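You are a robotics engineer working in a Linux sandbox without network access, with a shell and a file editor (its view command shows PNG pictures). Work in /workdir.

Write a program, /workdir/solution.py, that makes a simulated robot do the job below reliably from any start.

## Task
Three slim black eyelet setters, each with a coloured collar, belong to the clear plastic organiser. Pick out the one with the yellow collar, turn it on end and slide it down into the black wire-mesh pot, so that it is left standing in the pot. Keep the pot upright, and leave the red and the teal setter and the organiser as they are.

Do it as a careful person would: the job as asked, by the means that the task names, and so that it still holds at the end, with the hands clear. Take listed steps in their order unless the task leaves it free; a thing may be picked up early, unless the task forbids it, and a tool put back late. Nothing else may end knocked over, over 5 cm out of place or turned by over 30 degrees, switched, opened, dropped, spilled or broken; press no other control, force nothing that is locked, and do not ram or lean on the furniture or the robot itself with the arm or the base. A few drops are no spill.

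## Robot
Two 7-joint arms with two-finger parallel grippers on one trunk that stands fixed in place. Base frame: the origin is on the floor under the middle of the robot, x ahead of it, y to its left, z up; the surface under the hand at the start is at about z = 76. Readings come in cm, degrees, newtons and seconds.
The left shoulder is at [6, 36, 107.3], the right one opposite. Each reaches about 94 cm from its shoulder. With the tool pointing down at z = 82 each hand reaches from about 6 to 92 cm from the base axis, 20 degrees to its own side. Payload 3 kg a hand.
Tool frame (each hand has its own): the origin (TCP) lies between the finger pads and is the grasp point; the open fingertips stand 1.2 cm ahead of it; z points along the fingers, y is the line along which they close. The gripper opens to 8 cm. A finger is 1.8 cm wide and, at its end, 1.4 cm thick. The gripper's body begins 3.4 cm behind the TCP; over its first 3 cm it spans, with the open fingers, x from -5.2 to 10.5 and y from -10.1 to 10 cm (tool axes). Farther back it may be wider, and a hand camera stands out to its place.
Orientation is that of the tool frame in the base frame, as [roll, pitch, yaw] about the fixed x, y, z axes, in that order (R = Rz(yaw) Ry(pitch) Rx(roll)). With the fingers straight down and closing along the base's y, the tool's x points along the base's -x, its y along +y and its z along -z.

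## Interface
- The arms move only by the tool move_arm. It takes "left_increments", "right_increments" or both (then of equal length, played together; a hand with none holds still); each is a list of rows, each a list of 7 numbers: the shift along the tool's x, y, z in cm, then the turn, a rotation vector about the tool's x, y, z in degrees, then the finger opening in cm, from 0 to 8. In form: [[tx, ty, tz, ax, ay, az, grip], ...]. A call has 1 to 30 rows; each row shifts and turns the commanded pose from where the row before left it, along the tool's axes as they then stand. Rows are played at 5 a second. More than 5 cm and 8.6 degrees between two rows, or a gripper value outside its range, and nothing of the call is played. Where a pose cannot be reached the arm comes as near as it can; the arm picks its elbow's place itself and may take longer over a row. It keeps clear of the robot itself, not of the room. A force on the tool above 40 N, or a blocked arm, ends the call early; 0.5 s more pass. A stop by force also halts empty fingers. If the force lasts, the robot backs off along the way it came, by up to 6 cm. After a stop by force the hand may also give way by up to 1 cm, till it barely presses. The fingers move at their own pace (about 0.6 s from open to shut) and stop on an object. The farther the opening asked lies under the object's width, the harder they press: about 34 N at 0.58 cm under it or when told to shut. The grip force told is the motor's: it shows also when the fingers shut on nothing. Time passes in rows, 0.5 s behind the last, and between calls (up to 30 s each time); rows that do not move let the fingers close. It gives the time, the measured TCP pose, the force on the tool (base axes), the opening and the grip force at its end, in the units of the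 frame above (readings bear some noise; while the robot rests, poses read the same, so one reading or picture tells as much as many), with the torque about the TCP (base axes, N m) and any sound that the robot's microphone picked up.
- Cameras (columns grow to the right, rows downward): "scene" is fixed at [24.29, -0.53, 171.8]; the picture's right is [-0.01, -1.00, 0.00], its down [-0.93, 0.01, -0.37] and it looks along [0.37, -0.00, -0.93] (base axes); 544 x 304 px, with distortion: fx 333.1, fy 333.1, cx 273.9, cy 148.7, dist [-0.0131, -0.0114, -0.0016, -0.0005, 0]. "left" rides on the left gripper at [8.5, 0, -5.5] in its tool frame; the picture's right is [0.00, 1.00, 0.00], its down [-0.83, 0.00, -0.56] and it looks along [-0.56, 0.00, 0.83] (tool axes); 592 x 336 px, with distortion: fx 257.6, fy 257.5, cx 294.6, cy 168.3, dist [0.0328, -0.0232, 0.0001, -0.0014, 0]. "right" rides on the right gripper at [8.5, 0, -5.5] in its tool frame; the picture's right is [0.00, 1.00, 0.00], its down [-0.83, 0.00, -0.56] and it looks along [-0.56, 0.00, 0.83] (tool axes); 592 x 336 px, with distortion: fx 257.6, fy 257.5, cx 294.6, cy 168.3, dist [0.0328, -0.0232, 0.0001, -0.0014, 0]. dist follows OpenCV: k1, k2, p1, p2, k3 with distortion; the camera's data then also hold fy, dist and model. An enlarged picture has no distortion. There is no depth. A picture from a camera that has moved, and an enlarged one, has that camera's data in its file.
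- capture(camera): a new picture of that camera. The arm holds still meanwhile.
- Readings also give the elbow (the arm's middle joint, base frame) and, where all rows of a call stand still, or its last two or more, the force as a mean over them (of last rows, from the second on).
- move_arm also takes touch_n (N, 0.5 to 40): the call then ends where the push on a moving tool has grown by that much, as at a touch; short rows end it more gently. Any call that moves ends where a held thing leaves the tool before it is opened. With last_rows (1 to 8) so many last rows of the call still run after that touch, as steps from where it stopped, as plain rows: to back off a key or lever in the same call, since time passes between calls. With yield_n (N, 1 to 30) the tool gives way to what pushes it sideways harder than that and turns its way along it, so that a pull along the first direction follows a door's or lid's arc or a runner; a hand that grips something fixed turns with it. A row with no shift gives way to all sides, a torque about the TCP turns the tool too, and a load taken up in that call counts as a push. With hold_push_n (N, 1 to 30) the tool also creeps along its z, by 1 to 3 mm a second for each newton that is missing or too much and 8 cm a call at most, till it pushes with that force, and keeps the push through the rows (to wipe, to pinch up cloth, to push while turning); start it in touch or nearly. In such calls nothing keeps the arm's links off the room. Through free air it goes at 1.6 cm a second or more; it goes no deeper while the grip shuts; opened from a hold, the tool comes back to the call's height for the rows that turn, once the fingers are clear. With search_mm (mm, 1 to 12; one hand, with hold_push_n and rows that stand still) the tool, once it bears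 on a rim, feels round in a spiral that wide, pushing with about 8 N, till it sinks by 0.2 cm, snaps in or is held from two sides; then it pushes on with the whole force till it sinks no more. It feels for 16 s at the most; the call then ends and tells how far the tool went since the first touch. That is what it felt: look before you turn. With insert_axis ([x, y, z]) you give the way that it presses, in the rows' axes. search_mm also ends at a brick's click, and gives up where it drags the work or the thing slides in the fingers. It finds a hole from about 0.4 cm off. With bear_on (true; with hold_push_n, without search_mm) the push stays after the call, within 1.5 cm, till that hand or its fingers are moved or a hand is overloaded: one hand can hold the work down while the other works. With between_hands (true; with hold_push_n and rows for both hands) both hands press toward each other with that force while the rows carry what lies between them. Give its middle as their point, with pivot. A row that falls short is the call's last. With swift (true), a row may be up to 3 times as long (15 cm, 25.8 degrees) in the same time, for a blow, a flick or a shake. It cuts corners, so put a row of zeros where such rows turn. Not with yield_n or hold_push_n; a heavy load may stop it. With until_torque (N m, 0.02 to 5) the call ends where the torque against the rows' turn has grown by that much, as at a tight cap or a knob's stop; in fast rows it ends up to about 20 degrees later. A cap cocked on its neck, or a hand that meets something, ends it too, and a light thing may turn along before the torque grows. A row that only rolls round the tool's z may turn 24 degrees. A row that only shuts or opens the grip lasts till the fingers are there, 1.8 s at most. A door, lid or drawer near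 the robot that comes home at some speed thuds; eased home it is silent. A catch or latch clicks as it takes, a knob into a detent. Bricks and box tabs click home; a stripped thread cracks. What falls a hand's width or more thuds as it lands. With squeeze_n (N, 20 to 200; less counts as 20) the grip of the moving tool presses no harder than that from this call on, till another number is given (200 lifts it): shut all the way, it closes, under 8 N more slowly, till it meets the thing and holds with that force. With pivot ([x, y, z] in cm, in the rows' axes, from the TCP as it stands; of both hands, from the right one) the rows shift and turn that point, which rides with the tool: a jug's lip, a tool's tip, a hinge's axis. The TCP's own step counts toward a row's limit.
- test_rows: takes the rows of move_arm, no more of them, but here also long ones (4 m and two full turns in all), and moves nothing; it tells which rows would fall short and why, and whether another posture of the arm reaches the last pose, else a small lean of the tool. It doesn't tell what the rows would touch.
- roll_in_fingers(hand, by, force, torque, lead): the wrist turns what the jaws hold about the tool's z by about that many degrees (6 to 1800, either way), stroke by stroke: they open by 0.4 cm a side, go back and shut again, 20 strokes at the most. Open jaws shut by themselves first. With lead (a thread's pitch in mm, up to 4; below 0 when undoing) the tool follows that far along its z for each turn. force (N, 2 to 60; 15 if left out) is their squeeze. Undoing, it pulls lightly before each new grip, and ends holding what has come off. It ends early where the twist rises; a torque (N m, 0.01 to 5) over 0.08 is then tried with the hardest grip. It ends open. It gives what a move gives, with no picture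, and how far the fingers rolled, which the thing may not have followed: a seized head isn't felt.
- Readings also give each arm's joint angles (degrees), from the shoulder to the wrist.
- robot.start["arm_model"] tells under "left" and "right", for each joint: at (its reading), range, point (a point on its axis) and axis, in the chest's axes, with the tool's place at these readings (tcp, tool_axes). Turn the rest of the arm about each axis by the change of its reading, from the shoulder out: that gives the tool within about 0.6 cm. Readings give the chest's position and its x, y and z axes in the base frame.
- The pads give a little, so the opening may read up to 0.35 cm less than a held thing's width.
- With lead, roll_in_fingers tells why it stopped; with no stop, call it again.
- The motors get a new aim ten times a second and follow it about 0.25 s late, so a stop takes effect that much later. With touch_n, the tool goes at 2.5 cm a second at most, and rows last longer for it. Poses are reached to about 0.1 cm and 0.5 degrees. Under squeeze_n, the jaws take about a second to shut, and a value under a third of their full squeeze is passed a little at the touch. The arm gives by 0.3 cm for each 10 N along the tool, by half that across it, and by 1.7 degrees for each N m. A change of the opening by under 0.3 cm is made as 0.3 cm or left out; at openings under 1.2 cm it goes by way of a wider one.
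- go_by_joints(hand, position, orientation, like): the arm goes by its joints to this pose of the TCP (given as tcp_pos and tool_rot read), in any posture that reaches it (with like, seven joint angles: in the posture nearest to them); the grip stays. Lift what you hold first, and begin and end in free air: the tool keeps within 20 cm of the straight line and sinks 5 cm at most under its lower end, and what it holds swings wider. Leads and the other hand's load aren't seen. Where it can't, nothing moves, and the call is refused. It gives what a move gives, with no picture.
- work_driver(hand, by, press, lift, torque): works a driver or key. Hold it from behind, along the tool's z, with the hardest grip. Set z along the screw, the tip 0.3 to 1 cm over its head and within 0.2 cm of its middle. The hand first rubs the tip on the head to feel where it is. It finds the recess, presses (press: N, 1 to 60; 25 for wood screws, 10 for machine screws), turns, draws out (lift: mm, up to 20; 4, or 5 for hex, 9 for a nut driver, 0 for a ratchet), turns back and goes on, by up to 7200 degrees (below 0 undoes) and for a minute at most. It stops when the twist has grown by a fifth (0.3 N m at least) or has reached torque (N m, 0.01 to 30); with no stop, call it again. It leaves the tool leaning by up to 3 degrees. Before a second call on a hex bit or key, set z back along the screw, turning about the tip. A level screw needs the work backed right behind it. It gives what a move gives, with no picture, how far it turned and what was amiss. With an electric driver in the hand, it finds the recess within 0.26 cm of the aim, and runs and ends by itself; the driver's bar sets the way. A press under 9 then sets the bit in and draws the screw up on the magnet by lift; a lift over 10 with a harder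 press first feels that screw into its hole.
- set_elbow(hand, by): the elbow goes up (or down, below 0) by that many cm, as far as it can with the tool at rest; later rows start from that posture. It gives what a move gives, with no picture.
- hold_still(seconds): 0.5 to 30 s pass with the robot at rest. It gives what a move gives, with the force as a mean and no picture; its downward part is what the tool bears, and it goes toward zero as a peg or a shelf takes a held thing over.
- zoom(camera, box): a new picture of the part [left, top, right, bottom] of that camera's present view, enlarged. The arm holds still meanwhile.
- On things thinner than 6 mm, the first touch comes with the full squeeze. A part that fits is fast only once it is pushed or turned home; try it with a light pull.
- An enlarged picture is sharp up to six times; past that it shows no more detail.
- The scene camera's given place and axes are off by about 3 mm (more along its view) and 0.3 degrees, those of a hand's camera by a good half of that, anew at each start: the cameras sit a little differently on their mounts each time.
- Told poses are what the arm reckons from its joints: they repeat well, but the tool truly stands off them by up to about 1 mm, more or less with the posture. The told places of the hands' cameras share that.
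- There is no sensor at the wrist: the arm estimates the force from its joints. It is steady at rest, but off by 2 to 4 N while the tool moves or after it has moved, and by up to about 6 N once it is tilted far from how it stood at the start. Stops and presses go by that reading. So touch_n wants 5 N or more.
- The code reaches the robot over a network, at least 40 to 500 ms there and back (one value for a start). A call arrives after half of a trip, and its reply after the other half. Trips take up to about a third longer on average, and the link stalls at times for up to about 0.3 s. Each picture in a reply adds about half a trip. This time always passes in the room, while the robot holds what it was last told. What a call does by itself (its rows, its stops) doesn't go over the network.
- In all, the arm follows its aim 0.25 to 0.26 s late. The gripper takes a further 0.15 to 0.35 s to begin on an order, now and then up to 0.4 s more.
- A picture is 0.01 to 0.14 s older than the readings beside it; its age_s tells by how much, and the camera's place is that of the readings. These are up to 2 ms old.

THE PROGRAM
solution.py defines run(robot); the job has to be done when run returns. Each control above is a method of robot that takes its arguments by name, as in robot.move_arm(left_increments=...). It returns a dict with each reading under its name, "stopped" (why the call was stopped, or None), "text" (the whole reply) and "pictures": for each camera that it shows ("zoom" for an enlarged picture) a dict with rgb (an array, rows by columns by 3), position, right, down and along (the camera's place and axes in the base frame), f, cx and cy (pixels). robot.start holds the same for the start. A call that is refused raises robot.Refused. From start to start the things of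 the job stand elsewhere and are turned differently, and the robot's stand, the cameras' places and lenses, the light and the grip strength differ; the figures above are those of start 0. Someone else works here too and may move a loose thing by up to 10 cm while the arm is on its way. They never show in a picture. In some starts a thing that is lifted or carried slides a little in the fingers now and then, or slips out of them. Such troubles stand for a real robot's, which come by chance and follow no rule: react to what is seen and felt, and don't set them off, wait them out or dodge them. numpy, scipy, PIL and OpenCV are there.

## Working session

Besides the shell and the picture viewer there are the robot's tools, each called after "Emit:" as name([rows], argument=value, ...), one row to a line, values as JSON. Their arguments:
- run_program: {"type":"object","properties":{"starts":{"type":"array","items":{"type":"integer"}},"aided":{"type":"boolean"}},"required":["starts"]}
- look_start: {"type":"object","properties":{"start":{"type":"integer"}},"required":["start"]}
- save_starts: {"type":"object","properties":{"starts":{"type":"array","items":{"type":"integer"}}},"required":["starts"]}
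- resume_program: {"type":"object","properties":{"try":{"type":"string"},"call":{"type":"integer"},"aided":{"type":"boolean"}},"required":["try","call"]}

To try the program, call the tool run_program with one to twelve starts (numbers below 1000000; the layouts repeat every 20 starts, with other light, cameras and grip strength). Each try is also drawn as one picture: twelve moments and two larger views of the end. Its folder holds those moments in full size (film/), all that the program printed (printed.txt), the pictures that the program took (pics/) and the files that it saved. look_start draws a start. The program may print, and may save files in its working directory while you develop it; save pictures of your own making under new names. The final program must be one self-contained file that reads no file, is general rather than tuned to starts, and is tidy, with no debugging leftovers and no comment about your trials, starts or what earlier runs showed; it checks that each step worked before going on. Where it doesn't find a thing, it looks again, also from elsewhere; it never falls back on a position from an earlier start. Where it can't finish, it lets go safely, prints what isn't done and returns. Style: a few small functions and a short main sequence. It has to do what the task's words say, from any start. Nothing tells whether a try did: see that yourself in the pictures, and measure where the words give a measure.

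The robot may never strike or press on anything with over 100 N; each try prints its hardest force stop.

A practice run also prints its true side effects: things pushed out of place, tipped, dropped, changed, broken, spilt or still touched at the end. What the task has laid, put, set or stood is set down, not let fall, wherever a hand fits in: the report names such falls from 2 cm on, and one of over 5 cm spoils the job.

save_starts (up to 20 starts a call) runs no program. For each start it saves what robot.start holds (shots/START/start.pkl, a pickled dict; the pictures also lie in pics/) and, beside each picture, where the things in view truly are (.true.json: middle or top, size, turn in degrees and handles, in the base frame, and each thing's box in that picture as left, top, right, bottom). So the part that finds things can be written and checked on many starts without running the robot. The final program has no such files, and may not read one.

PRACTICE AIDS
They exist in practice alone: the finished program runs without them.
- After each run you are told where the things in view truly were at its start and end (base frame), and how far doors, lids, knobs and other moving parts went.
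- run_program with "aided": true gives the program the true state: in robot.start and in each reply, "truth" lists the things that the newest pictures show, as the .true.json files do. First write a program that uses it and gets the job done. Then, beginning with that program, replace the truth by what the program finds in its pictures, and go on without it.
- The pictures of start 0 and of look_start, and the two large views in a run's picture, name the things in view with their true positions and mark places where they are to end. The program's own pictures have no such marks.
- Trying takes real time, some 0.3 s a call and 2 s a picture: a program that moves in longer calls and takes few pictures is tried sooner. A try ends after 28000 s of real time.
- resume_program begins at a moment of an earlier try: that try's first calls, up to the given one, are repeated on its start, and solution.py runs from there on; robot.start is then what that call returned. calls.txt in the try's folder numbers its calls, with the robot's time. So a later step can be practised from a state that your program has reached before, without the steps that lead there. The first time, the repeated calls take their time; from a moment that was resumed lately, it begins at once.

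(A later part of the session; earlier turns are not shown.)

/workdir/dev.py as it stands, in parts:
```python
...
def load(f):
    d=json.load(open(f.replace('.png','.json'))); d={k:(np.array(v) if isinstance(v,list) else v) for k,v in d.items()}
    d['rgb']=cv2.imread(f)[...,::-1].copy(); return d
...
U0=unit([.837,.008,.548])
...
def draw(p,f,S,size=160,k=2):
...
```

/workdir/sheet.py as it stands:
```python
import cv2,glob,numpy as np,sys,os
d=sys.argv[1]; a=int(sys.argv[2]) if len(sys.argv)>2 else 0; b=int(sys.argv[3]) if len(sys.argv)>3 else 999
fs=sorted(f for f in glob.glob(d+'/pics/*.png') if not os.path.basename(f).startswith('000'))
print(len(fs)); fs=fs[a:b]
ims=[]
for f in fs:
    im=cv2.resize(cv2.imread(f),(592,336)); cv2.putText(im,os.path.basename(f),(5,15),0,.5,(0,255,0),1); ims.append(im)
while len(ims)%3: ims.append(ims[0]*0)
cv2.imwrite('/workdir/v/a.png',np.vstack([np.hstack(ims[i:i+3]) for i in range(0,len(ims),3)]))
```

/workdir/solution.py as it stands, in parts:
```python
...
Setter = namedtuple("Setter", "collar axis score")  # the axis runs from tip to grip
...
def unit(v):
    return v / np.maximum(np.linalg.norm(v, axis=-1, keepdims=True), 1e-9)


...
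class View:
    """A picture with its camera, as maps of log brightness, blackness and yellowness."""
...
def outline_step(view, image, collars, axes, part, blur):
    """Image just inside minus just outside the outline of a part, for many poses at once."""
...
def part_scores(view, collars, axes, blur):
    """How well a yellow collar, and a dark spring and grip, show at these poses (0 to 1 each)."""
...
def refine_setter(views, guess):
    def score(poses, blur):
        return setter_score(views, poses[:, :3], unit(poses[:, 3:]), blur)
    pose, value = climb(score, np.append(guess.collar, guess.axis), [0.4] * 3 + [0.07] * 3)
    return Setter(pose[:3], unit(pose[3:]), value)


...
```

```bash
cd /workdir && for i in 10 18 19; do grep -E 'setter\?|inspect|TROUB|BYJ' runs/006_start$i/log.txt | cut -c1-150; echo; done; grep -E -B8 -A1 'held thing' runs/006_start1[89]/log.txt -h| sed 's/tool\[.*\/0//' | cut -c1-150;  python sheet.py runs/006_start10 7 16
```

```text
      setter?  mid [86.7, 6.2, 83.9] ax [0.85, 0.02, 0.53] score 0.57 ERR ax 0.13 lat 0.16
      inspect [0.79, 0.67, 0.72] mid [86.7, 6.2, 84.0] ax [0.84, 0.02, 0.54] score 0.73 ERR ax 0.12 lat 0.12
      TROUBLE the setter slipped out of the fingers
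      setter?  mid [81.7, 5.8, 81.2] ax [-0.88, -0.14, -0.46] score 0.39 ERR ax 5.57 lat 0.40
      inspect [0.37, 0.22, 0.25] mid [81.6, 5.6, 81.1] ax [-0.87, -0.16, -0.46] score 0.28 ERR ax 5.71 lat 0.37
      TROUBLE the setter is no longer where it was
      setter?  mid [82.0, 5.9, 80.7] ax [-0.78, -0.11, -0.62] score 0.38 ERR ax 5.58 lat 0.31
      inspect [0.31, 0.26, 0.32] mid [81.7, 5.7, 80.4] ax [-0.77, -0.09, -0.63] score 0.30 ERR ax 5.99 lat 0.20
      TROUBLE the setter is no longer where it was
      setter?  mid [87.2, 6.1, 82.3] ax [1.0, -0.02, -0.06] score 0.34 ERR ax 0.77 lat 1.66
      TROUBLE it found no way there; nothing moved
      setter?  mid [73.7, 21.5, 77.7] ax [-0.56, -0.39, 0.73] score 0.37 ERR ax -3.34 lat 20.62
      TROUBLE it found no way there; nothing moved
      setter?  mid [81.9, 5.8, 81.1] ax [-0.88, -0.14, -0.45] score 0.37 ERR ax 5.41 lat 0.59
      inspect [0.29, 0.3, 0.28] mid [81.5, 5.6, 81.0] ax [-0.9, -0.16, -0.41] score 0.29 ERR ax 5.78 lat 0.70
      TROUBLE the setter is no longer where it was

      setter?  mid [81.6, 6.1, 84.0] ax [0.83, 0.02, 0.55] score 0.60 ERR ax 0.11 lat 0.13
      inspect [0.78, 0.69, 0.79] mid [81.7, 6.1, 84.0] ax [0.84, 0.02, 0.55] score 0.75 ERR ax 0.13 lat 0.17
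      TROUBLE the setter slipped out of the fingers
      setter?  mid [68.0, 21.0, 78.8] ax [-0.45, -0.48, 0.75] score 0.26 ERR ax -25.98 lat 25.86
      inspect [0.0, 0.11] mid [67.7, 21.4, 78.7] ax [-0.58, -0.41, 0.7] score 0.05 ERR ax -27.41 lat 24.43
      TROUBLE the setter is no longer where it was
      setter?  mid [68.0, 20.8, 79.3] ax [-0.47, -0.52, 0.72] score 0.32 ERR ax -26.55 lat 25.01
      inspect [0.02, 0.09] mid [67.8, 21.5, 78.6] ax [-0.46, -0.41, 0.79] score 0.05 ERR ax -24.66 lat 27.44
      TROUBLE the setter is no longer where it was
      setter?  mid [68.0, 20.8, 79.4] ax [-0.47, -0.52, 0.72] score 0.32 ERR ax -26.58 lat 24.95
      inspect [0.01, 0.08] mid [68.0, 21.5, 79.0] ax [-0.55, -0.42, 0.72] score 0.04 ERR ax -26.92 lat 25.33
      TROUBLE the setter is no longer where it was
      setter?  mid [68.1, 20.9, 79.3] ax [-0.48, -0.51, 0.71] score 0.35 ERR ax -26.90 lat 24.82
      inspect [0.02, 0.1] mid [68.0, 21.5, 78.9] ax [-0.53, -0.46, 0.71] score 0.06 ERR ax -27.50 lat 24.71
      TROUBLE the setter is no longer where it was
      setter?  mid [68.0, 20.8, 79.4] ax [-0.48, -0.52, 0.71] score 0.32 ERR ax -26.84 lat 24.71
      inspect [0.01, 0.1] mid [68.0, 21.7, 79.1] ax [-0.53, -0.47, 0.7] score 0.06 ERR ax -27.75 lat 24.65
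      TROUBLE the setter is no longer where it was

      setter?  mid [76.5, 6.0, 83.8] ax [0.85, 0.02, 0.53] score 0.42 ERR ax -0.08 lat 0.24
      inspect [0.69, 0.63, 0.69] mid [76.6, 6.1, 83.9] ax [0.85, 0.02, 0.53] score 0.67 ERR ax -0.03 lat 0.18
      TROUBLE the setter slipped out of the fingers
      setter?  mid [63.2, 21.0, 78.9] ax [-0.38, -0.54, 0.75] score 0.28 ERR ax -31.05 lat 33.95
      inspect [0.05, 0.04] mid [62.9, 22.1, 79.1] ax [-0.3, -0.52, 0.8] score 0.04 ERR ax -29.36 lat 36.65
      TROUBLE the setter is no longer where it was
      setter?  mid [63.1, 21.1, 78.8] ax [-0.37, -0.54, 0.76] score 0.34 ERR ax -30.96 lat 34.13
      inspect [0.05, 0.05] mid [63.1, 23.0, 79.6] ax [-0.38, -0.62, 0.69] score 0.05 ERR ax -35.14 lat 32.48
      TROUBLE the setter is no longer where it was
      setter?  mid [63.3, 20.9, 78.9] ax [-0.42, -0.53, 0.74] score 0.31 ERR ax -31.10 lat 33.80
      inspect [0.06, 0.03] mid [62.6, 19.9, 78.3] ax [-0.41, -0.55, 0.73] score 0.05 ERR ax -31.66 lat 31.77
      TROUBLE the setter is no longer where it was
      setter?  mid [63.0, 20.9, 79.1] ax [-0.37, -0.54, 0.75] score 0.32 ERR ax -30.73 lat 34.02
      inspect [0.07, 0.06] mid [62.9, 22.7, 79.3] ax [-0.31, -0.55, 0.77] score 0.06 ERR ax -31.04 lat 35.91
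      TROUBLE the setter is no longer where it was
      setter?  mid [63.2, 21.2, 78.6] ax [-0.38, -0.53, 0.76] score 0.34 ERR ax -31.12 lat 34.17
      inspect [0.06, 0.02] mid [63.0, 20.7, 78.8] ax [-0.41, -0.35, 0.84] score 0.04 ERR ax -23.39 lat 39.22
      TROUBLE the setter is no longer where it was

 53.1 r fingers [51.6, 1.8, 102.1] w 1.29 yell[52.0, 6.5, 97.2] 178.0/44 
 54.8 l fingers [52.0, 6.5, 98.0] w 4.0 yell[52.0, 6.5, 97.2] 178.0/44 
 56.5 l move [52.0, 11.4, 104.3] err 0.04 0.0 w 4.0 yell[52.0, 6.5, 97.2] 178.0/44 
 60.7 l move [44.0, 36.0, 106.0] err 0.05 0.3 w 4.0 yell[52.0, 6.5, 97.2] 178.0/44 
 63.2 r move [39.8, -3.4, 100.4] err 0.08 0.5 w 1.29 yell[39.5, -3.5, 93.6] 178.0/5 
 63.2 r look [39.8, -3.4, 100.4] w 1.29 yell[39.5, -3.5, 93.7] 178.0/5 
      held [11.31, 0.07, 0.01, 0.15] mid [39.2, -3.2, 93.8] ax [0.11, -0.0, 0.99] score 1.13 ERR ax 0.08 lat 0.42
      over  pot [38.2, -3.7] score 0.76 ERR 0.21
 68.0 r move [39.7, -3.7, 91.2] err 1.61 0.4 w 0.0 yell[41.3, -4.1, 81.2] 157.0/2  STOP stopped in row 19 (right hand): the held thing left the tool; 
      TROUBLE the setter slipped out of the fingers
--
 55.3 r fingers [51.7, 1.4, 102.7] w 1.27 yell[52.0, 6.2, 97.5] 179.0/42 
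 56.8 l fingers [52.0, 6.4, 98.0] w 4.0 yell[52.0, 6.2, 97.4] 179.0/42 
 58.3 l move [51.9, 11.4, 104.2] err 0.07 0.1 w 4.0 yell[52.0, 6.2, 97.4] 179.0/42 
 62.6 l move [44.2, 36.0, 106.1] err 0.18 0.2 w 4.0 yell[52.0, 6.2, 97.4] 179.0/42 
 65.0 r move [45.7, -21.2, 100.5] err 0.17 0.3 w 1.32 yell[45.3, -21.2, 92.2] 179.0/5 
 65.0 r look [45.7, -21.2, 100.5] w 1.32 yell[45.8, -21.3, 84.3] 179.0/12 
      held [10.74, 0.06, 0.01, -0.3] mid [45.1, -21.5, 94.5] ax [0.11, -0.0, 0.99] score 0.18 ERR ax 10.04 lat 1.86
      over  pot [44.4, -21.0] score 0.82 ERR 0.11
 66.5 r move [45.8, -21.1, 100.3] err 0.59 0.8 w 0.0 yell[46.9, -22.0, 81.2] -124.0/2  STOP stopped in row 1 (right hand): the held thing left the too
      TROUBLE the setter slipped out of the fingers
36
```

View /workdir/v/a.png

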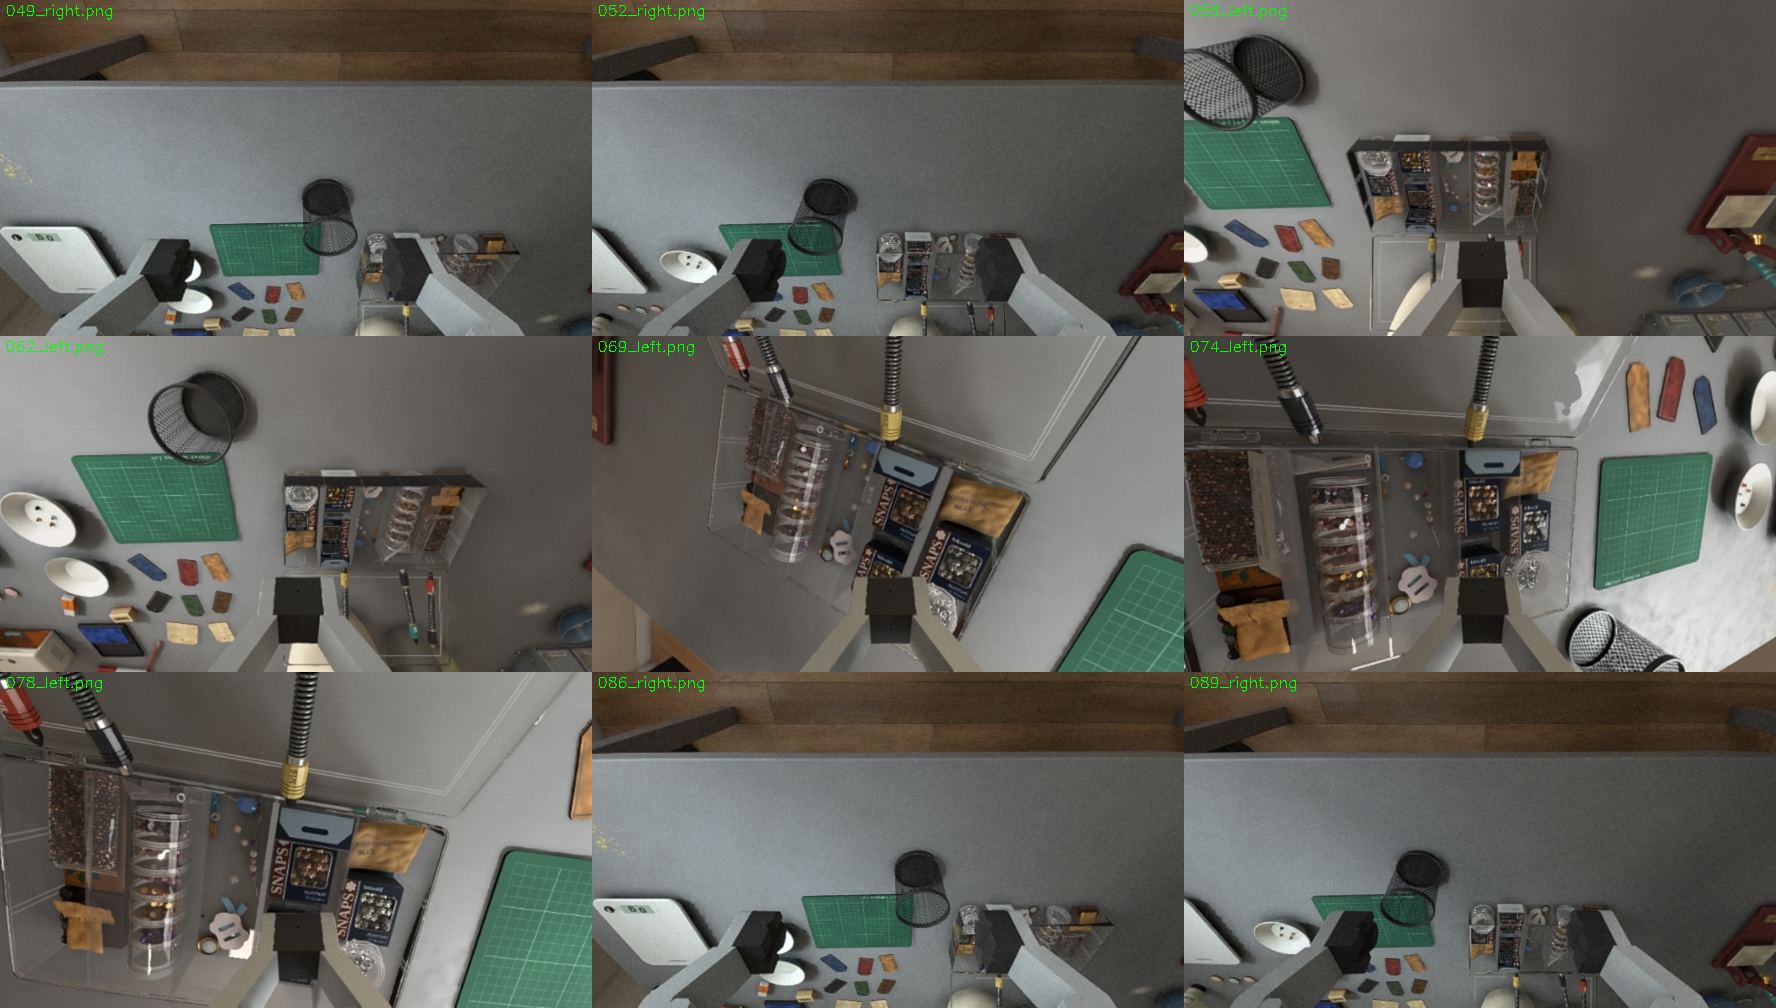

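```bash
cd /workdir && cat > t6.py <<'EOF'
import pickle,numpy as np,sys,cv2
import solution as S, dev
L=pickle.load(open('runs/006_start9/log.pkl','rb'))
E=[e for e in L if e['T']['yellow eyelet setter']['tilt']==90 and e['cam']=='left'][:5]
ims=[]
c=np.array([52,10.4,76.7]); ax=np.array([0,-1.,0]); tr=S.Setter(c-(4.65-S.COLLAR_AT)*ax,ax,0)
V=[S.View(e['pics']['left']) for e in E]
f=S.refine_setter(V[2:],tr); print(f)
top=[];mid=[];bot=[]
for e,v in zip(E,V):
    p=e['pics']['left']; top.append(dev.draw(p,f,S,150,2))
    for im,lst in ((v.yellow,mid),(v.black,bot)):
        q=dict(p); q['rgb']=np.repeat((im*255).astype(np.uint8)[...,None],3,2); lst.append(dev.draw(q,f,S,150,2))
    print(np.round(S.part_scores(v,f.collar[None],f.axis[None],.2),2).ravel(),[np.round(np.tanh(-S.outline_step(v,v.light,f.collar[None],f.axis[None],part,.2)/.4).mean(),2) for part in (S.SPRING,S.GRIP)])
cv2.imwrite('v/a.png',np.vstack([np.hstack(x) for x in (top,mid,bot)]))
EOF
python t6.py; cat shots/*/pics/*.true.json | grep -o '"name": "[a-z ]*\(vase\|press\|drawer\|scale\)[a-z ]*"[^}]*' | sort | uniq | cut -c1-170 | awk 'NR%6==1' | head
```

```text
Setter(collar=array([52.26744656, 13.11980276, 76.5880698 ]), axis=array([ 0.08441805, -0.99606573,  0.02695659]), score=0.4544700086116791)
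[0.71 0.27] [np.float32(0.48), np.float32(0.26)]
[0.51 0.29] [np.float32(0.3), np.float32(0.4)]
[0.93 0.42] [np.float32(0.73), np.float32(0.31)]
[0.98 0.23] [np.float32(0.26), np.float32(0.3)]
[0.89 0.28] [np.float32(0.5), np.float32(0.23)]
```

View /workdir/v/a.png

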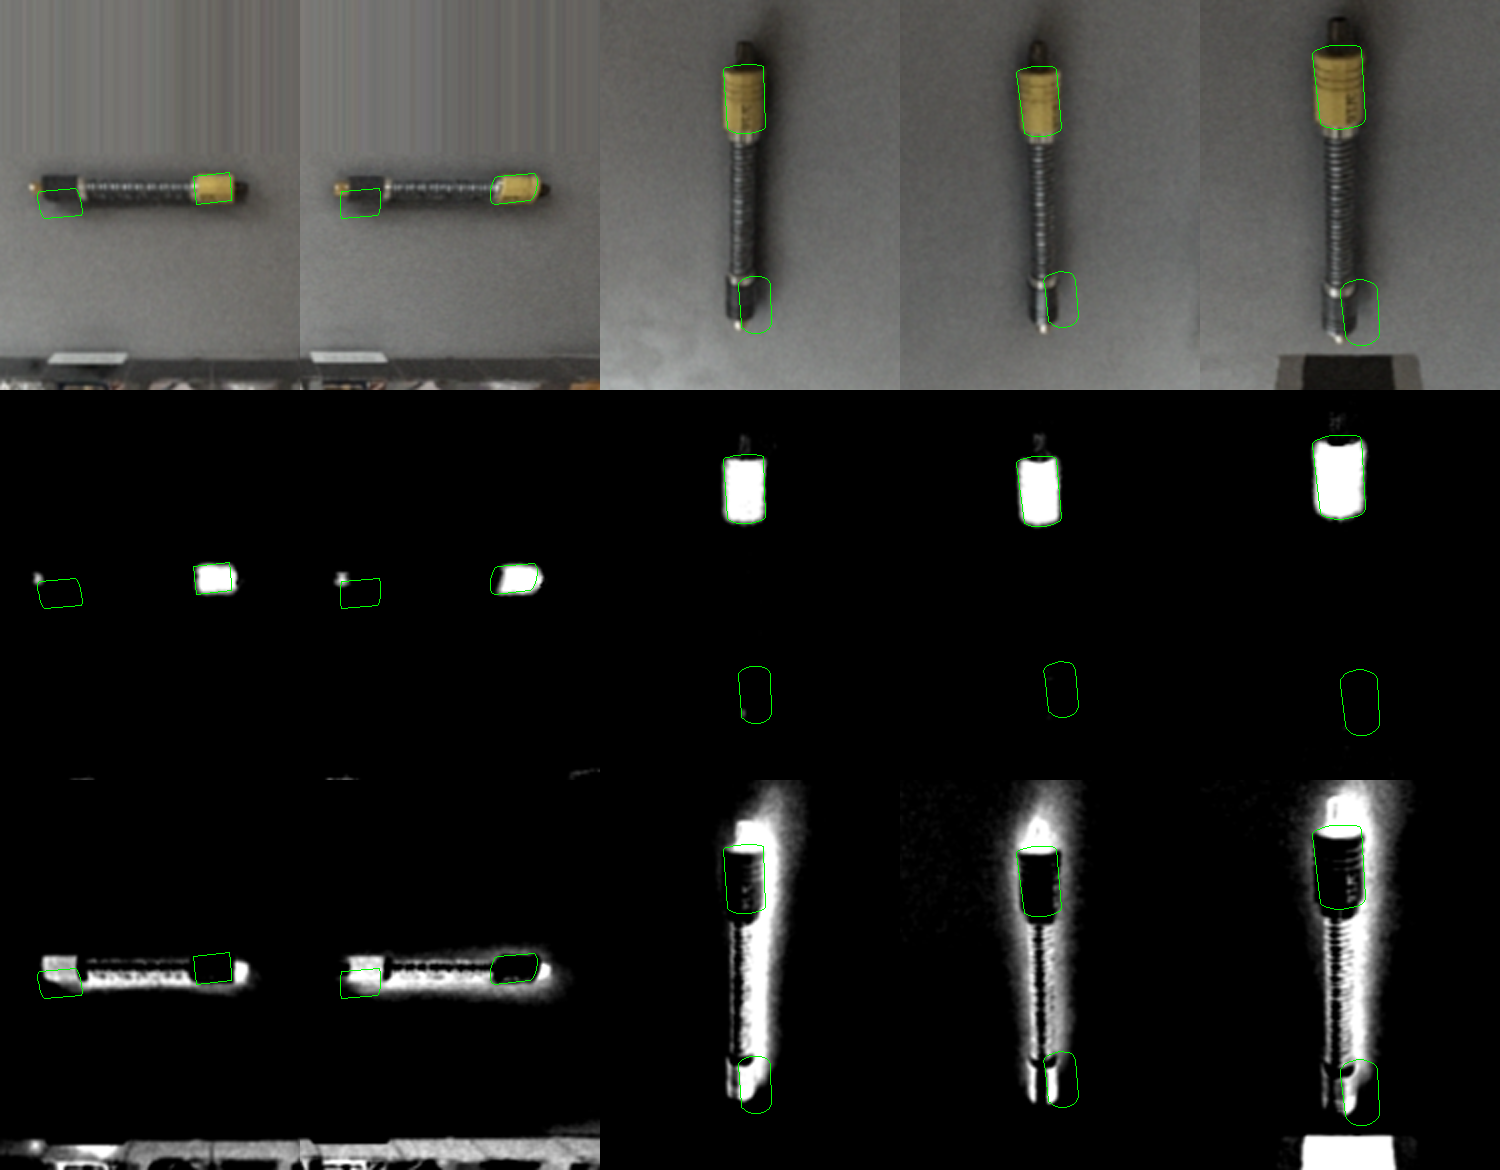

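```bash
cd /workdir && cat > t7.py <<'EOF'
import pickle,numpy as np,sys,cv2
import solution as S, dev
def truth(e):
    T=e['T']; c=np.array(T['yellow eyelet setter']['centre']); ax=S.unit(np.array(T['yellow setter grip']['axis'],float)); return S.Setter(c-(4.65-S.COLLAR_AT)*ax,ax,0)
L=pickle.load(open('runs/006_start9/log.pkl','rb'))
E=[e for e in L if e['T']['yellow eyelet setter']['tilt']==90 and e['cam']=='left'][:5]
E=[E[0],E[2],E[4]]
for r in (12,13,17):
    L=pickle.load(open(f'runs/006_start{r}/log.pkl','rb')); E+=[L[4],L[7],L[9]] if r!=13 else [L[3]]
rows=[[],[],[]]
for e in E:
    p=e['pics'][e['cam']]; v=S.View(p); f=truth(e)
    hp=np.abs(v.light-cv2.GaussianBlur(v.light,(0,0),1.2))
    busy=cv2.GaussianBlur(hp,(0,0),1.0)
    rows[0].append(dev.draw(p,f,S,90,2))
    for im,lst in ((np.clip(busy/0.08,0,1),rows[1]),(np.clip(cv2.GaussianBlur(cv2.dilate(v.light,np.ones((3,3)))-cv2.erode(v.light,np.ones((3,3))),(0,0),.7)/.8,0,1),rows[2])):
        q=dict(p); q['rgb']=np.repeat((im*255).astype(np.uint8)[...,None],3,2); lst.append(dev.draw(q,f,S,90,2))
cv2.imwrite('v/a.png',np.vstack([np.hstack(x) for x in rows]))
EOF
python t7.py
```

```text
Traceback (most recent call last):
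  File "/workdir/t7.py", line 12, in <module>
    p=e['pics'][e['cam']]; v=S.View(p); f=truth(e)
                                          ~~~~~^^^
  File "/workdir/t7.py", line 4, in truth
    T=e['T']; c=np.array(T['yellow eyelet setter']['centre']); ax=S.unit(np.array(T['yellow setter grip']['axis'],float)); return S.Setter(c-(4.65-S.COLLAR_AT)*ax,ax,0)
                                                                                  ~^^^^^^^^^^^^^^^^^^^^^^
KeyError: 'yellow setter grip'
```

View /workdir/v/a.png

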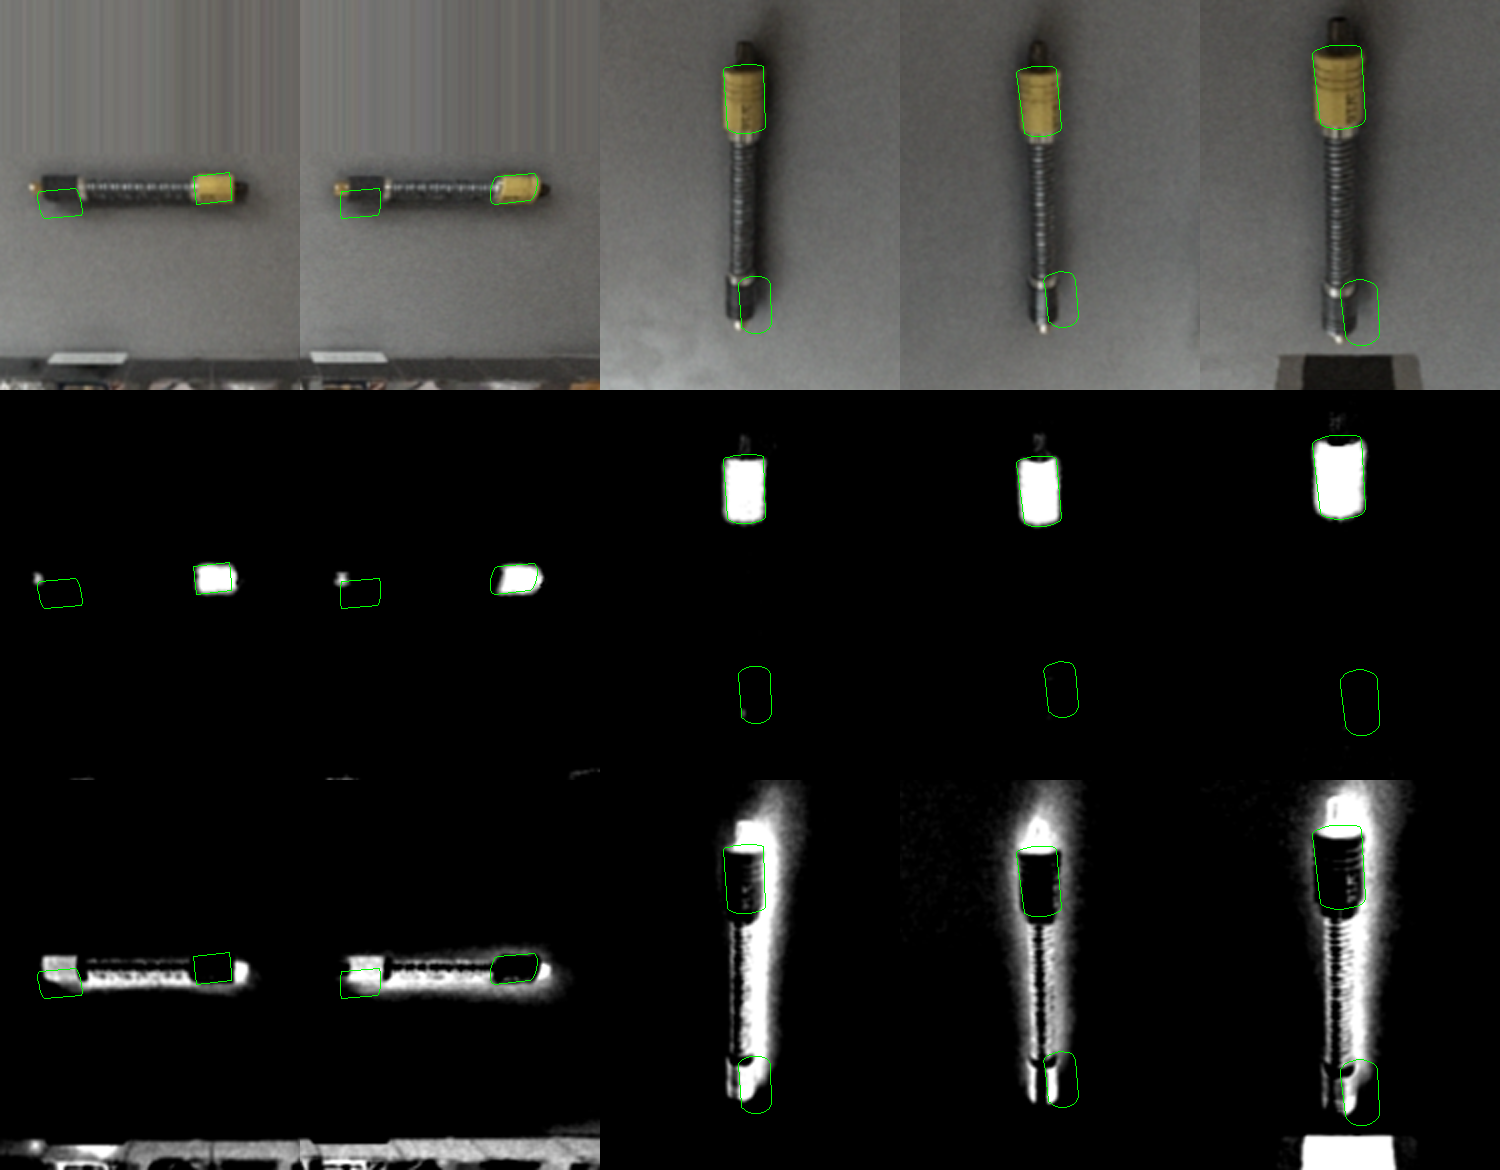

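```bash
cd /workdir && cat >> dev.py <<'EOF'
def truth(e,S):
    T=e['T']; c=np.array(T['yellow eyelet setter']['centre']); g=T.get('yellow setter grip')
    ax=unit(g['axis']) if g else U0
    if g and np.linalg.norm(np.array(g['centre'])-c-4.5*ax)>0.5: return None
    return S.Setter(c-(4.65-S.COLLAR_AT)*ax,ax,0)
EOF
sed -i 's/f=truth(e)/f=dev.truth(e,S) or truth(e)/' t7.py && python t7.py
```

```text
(no output)
```

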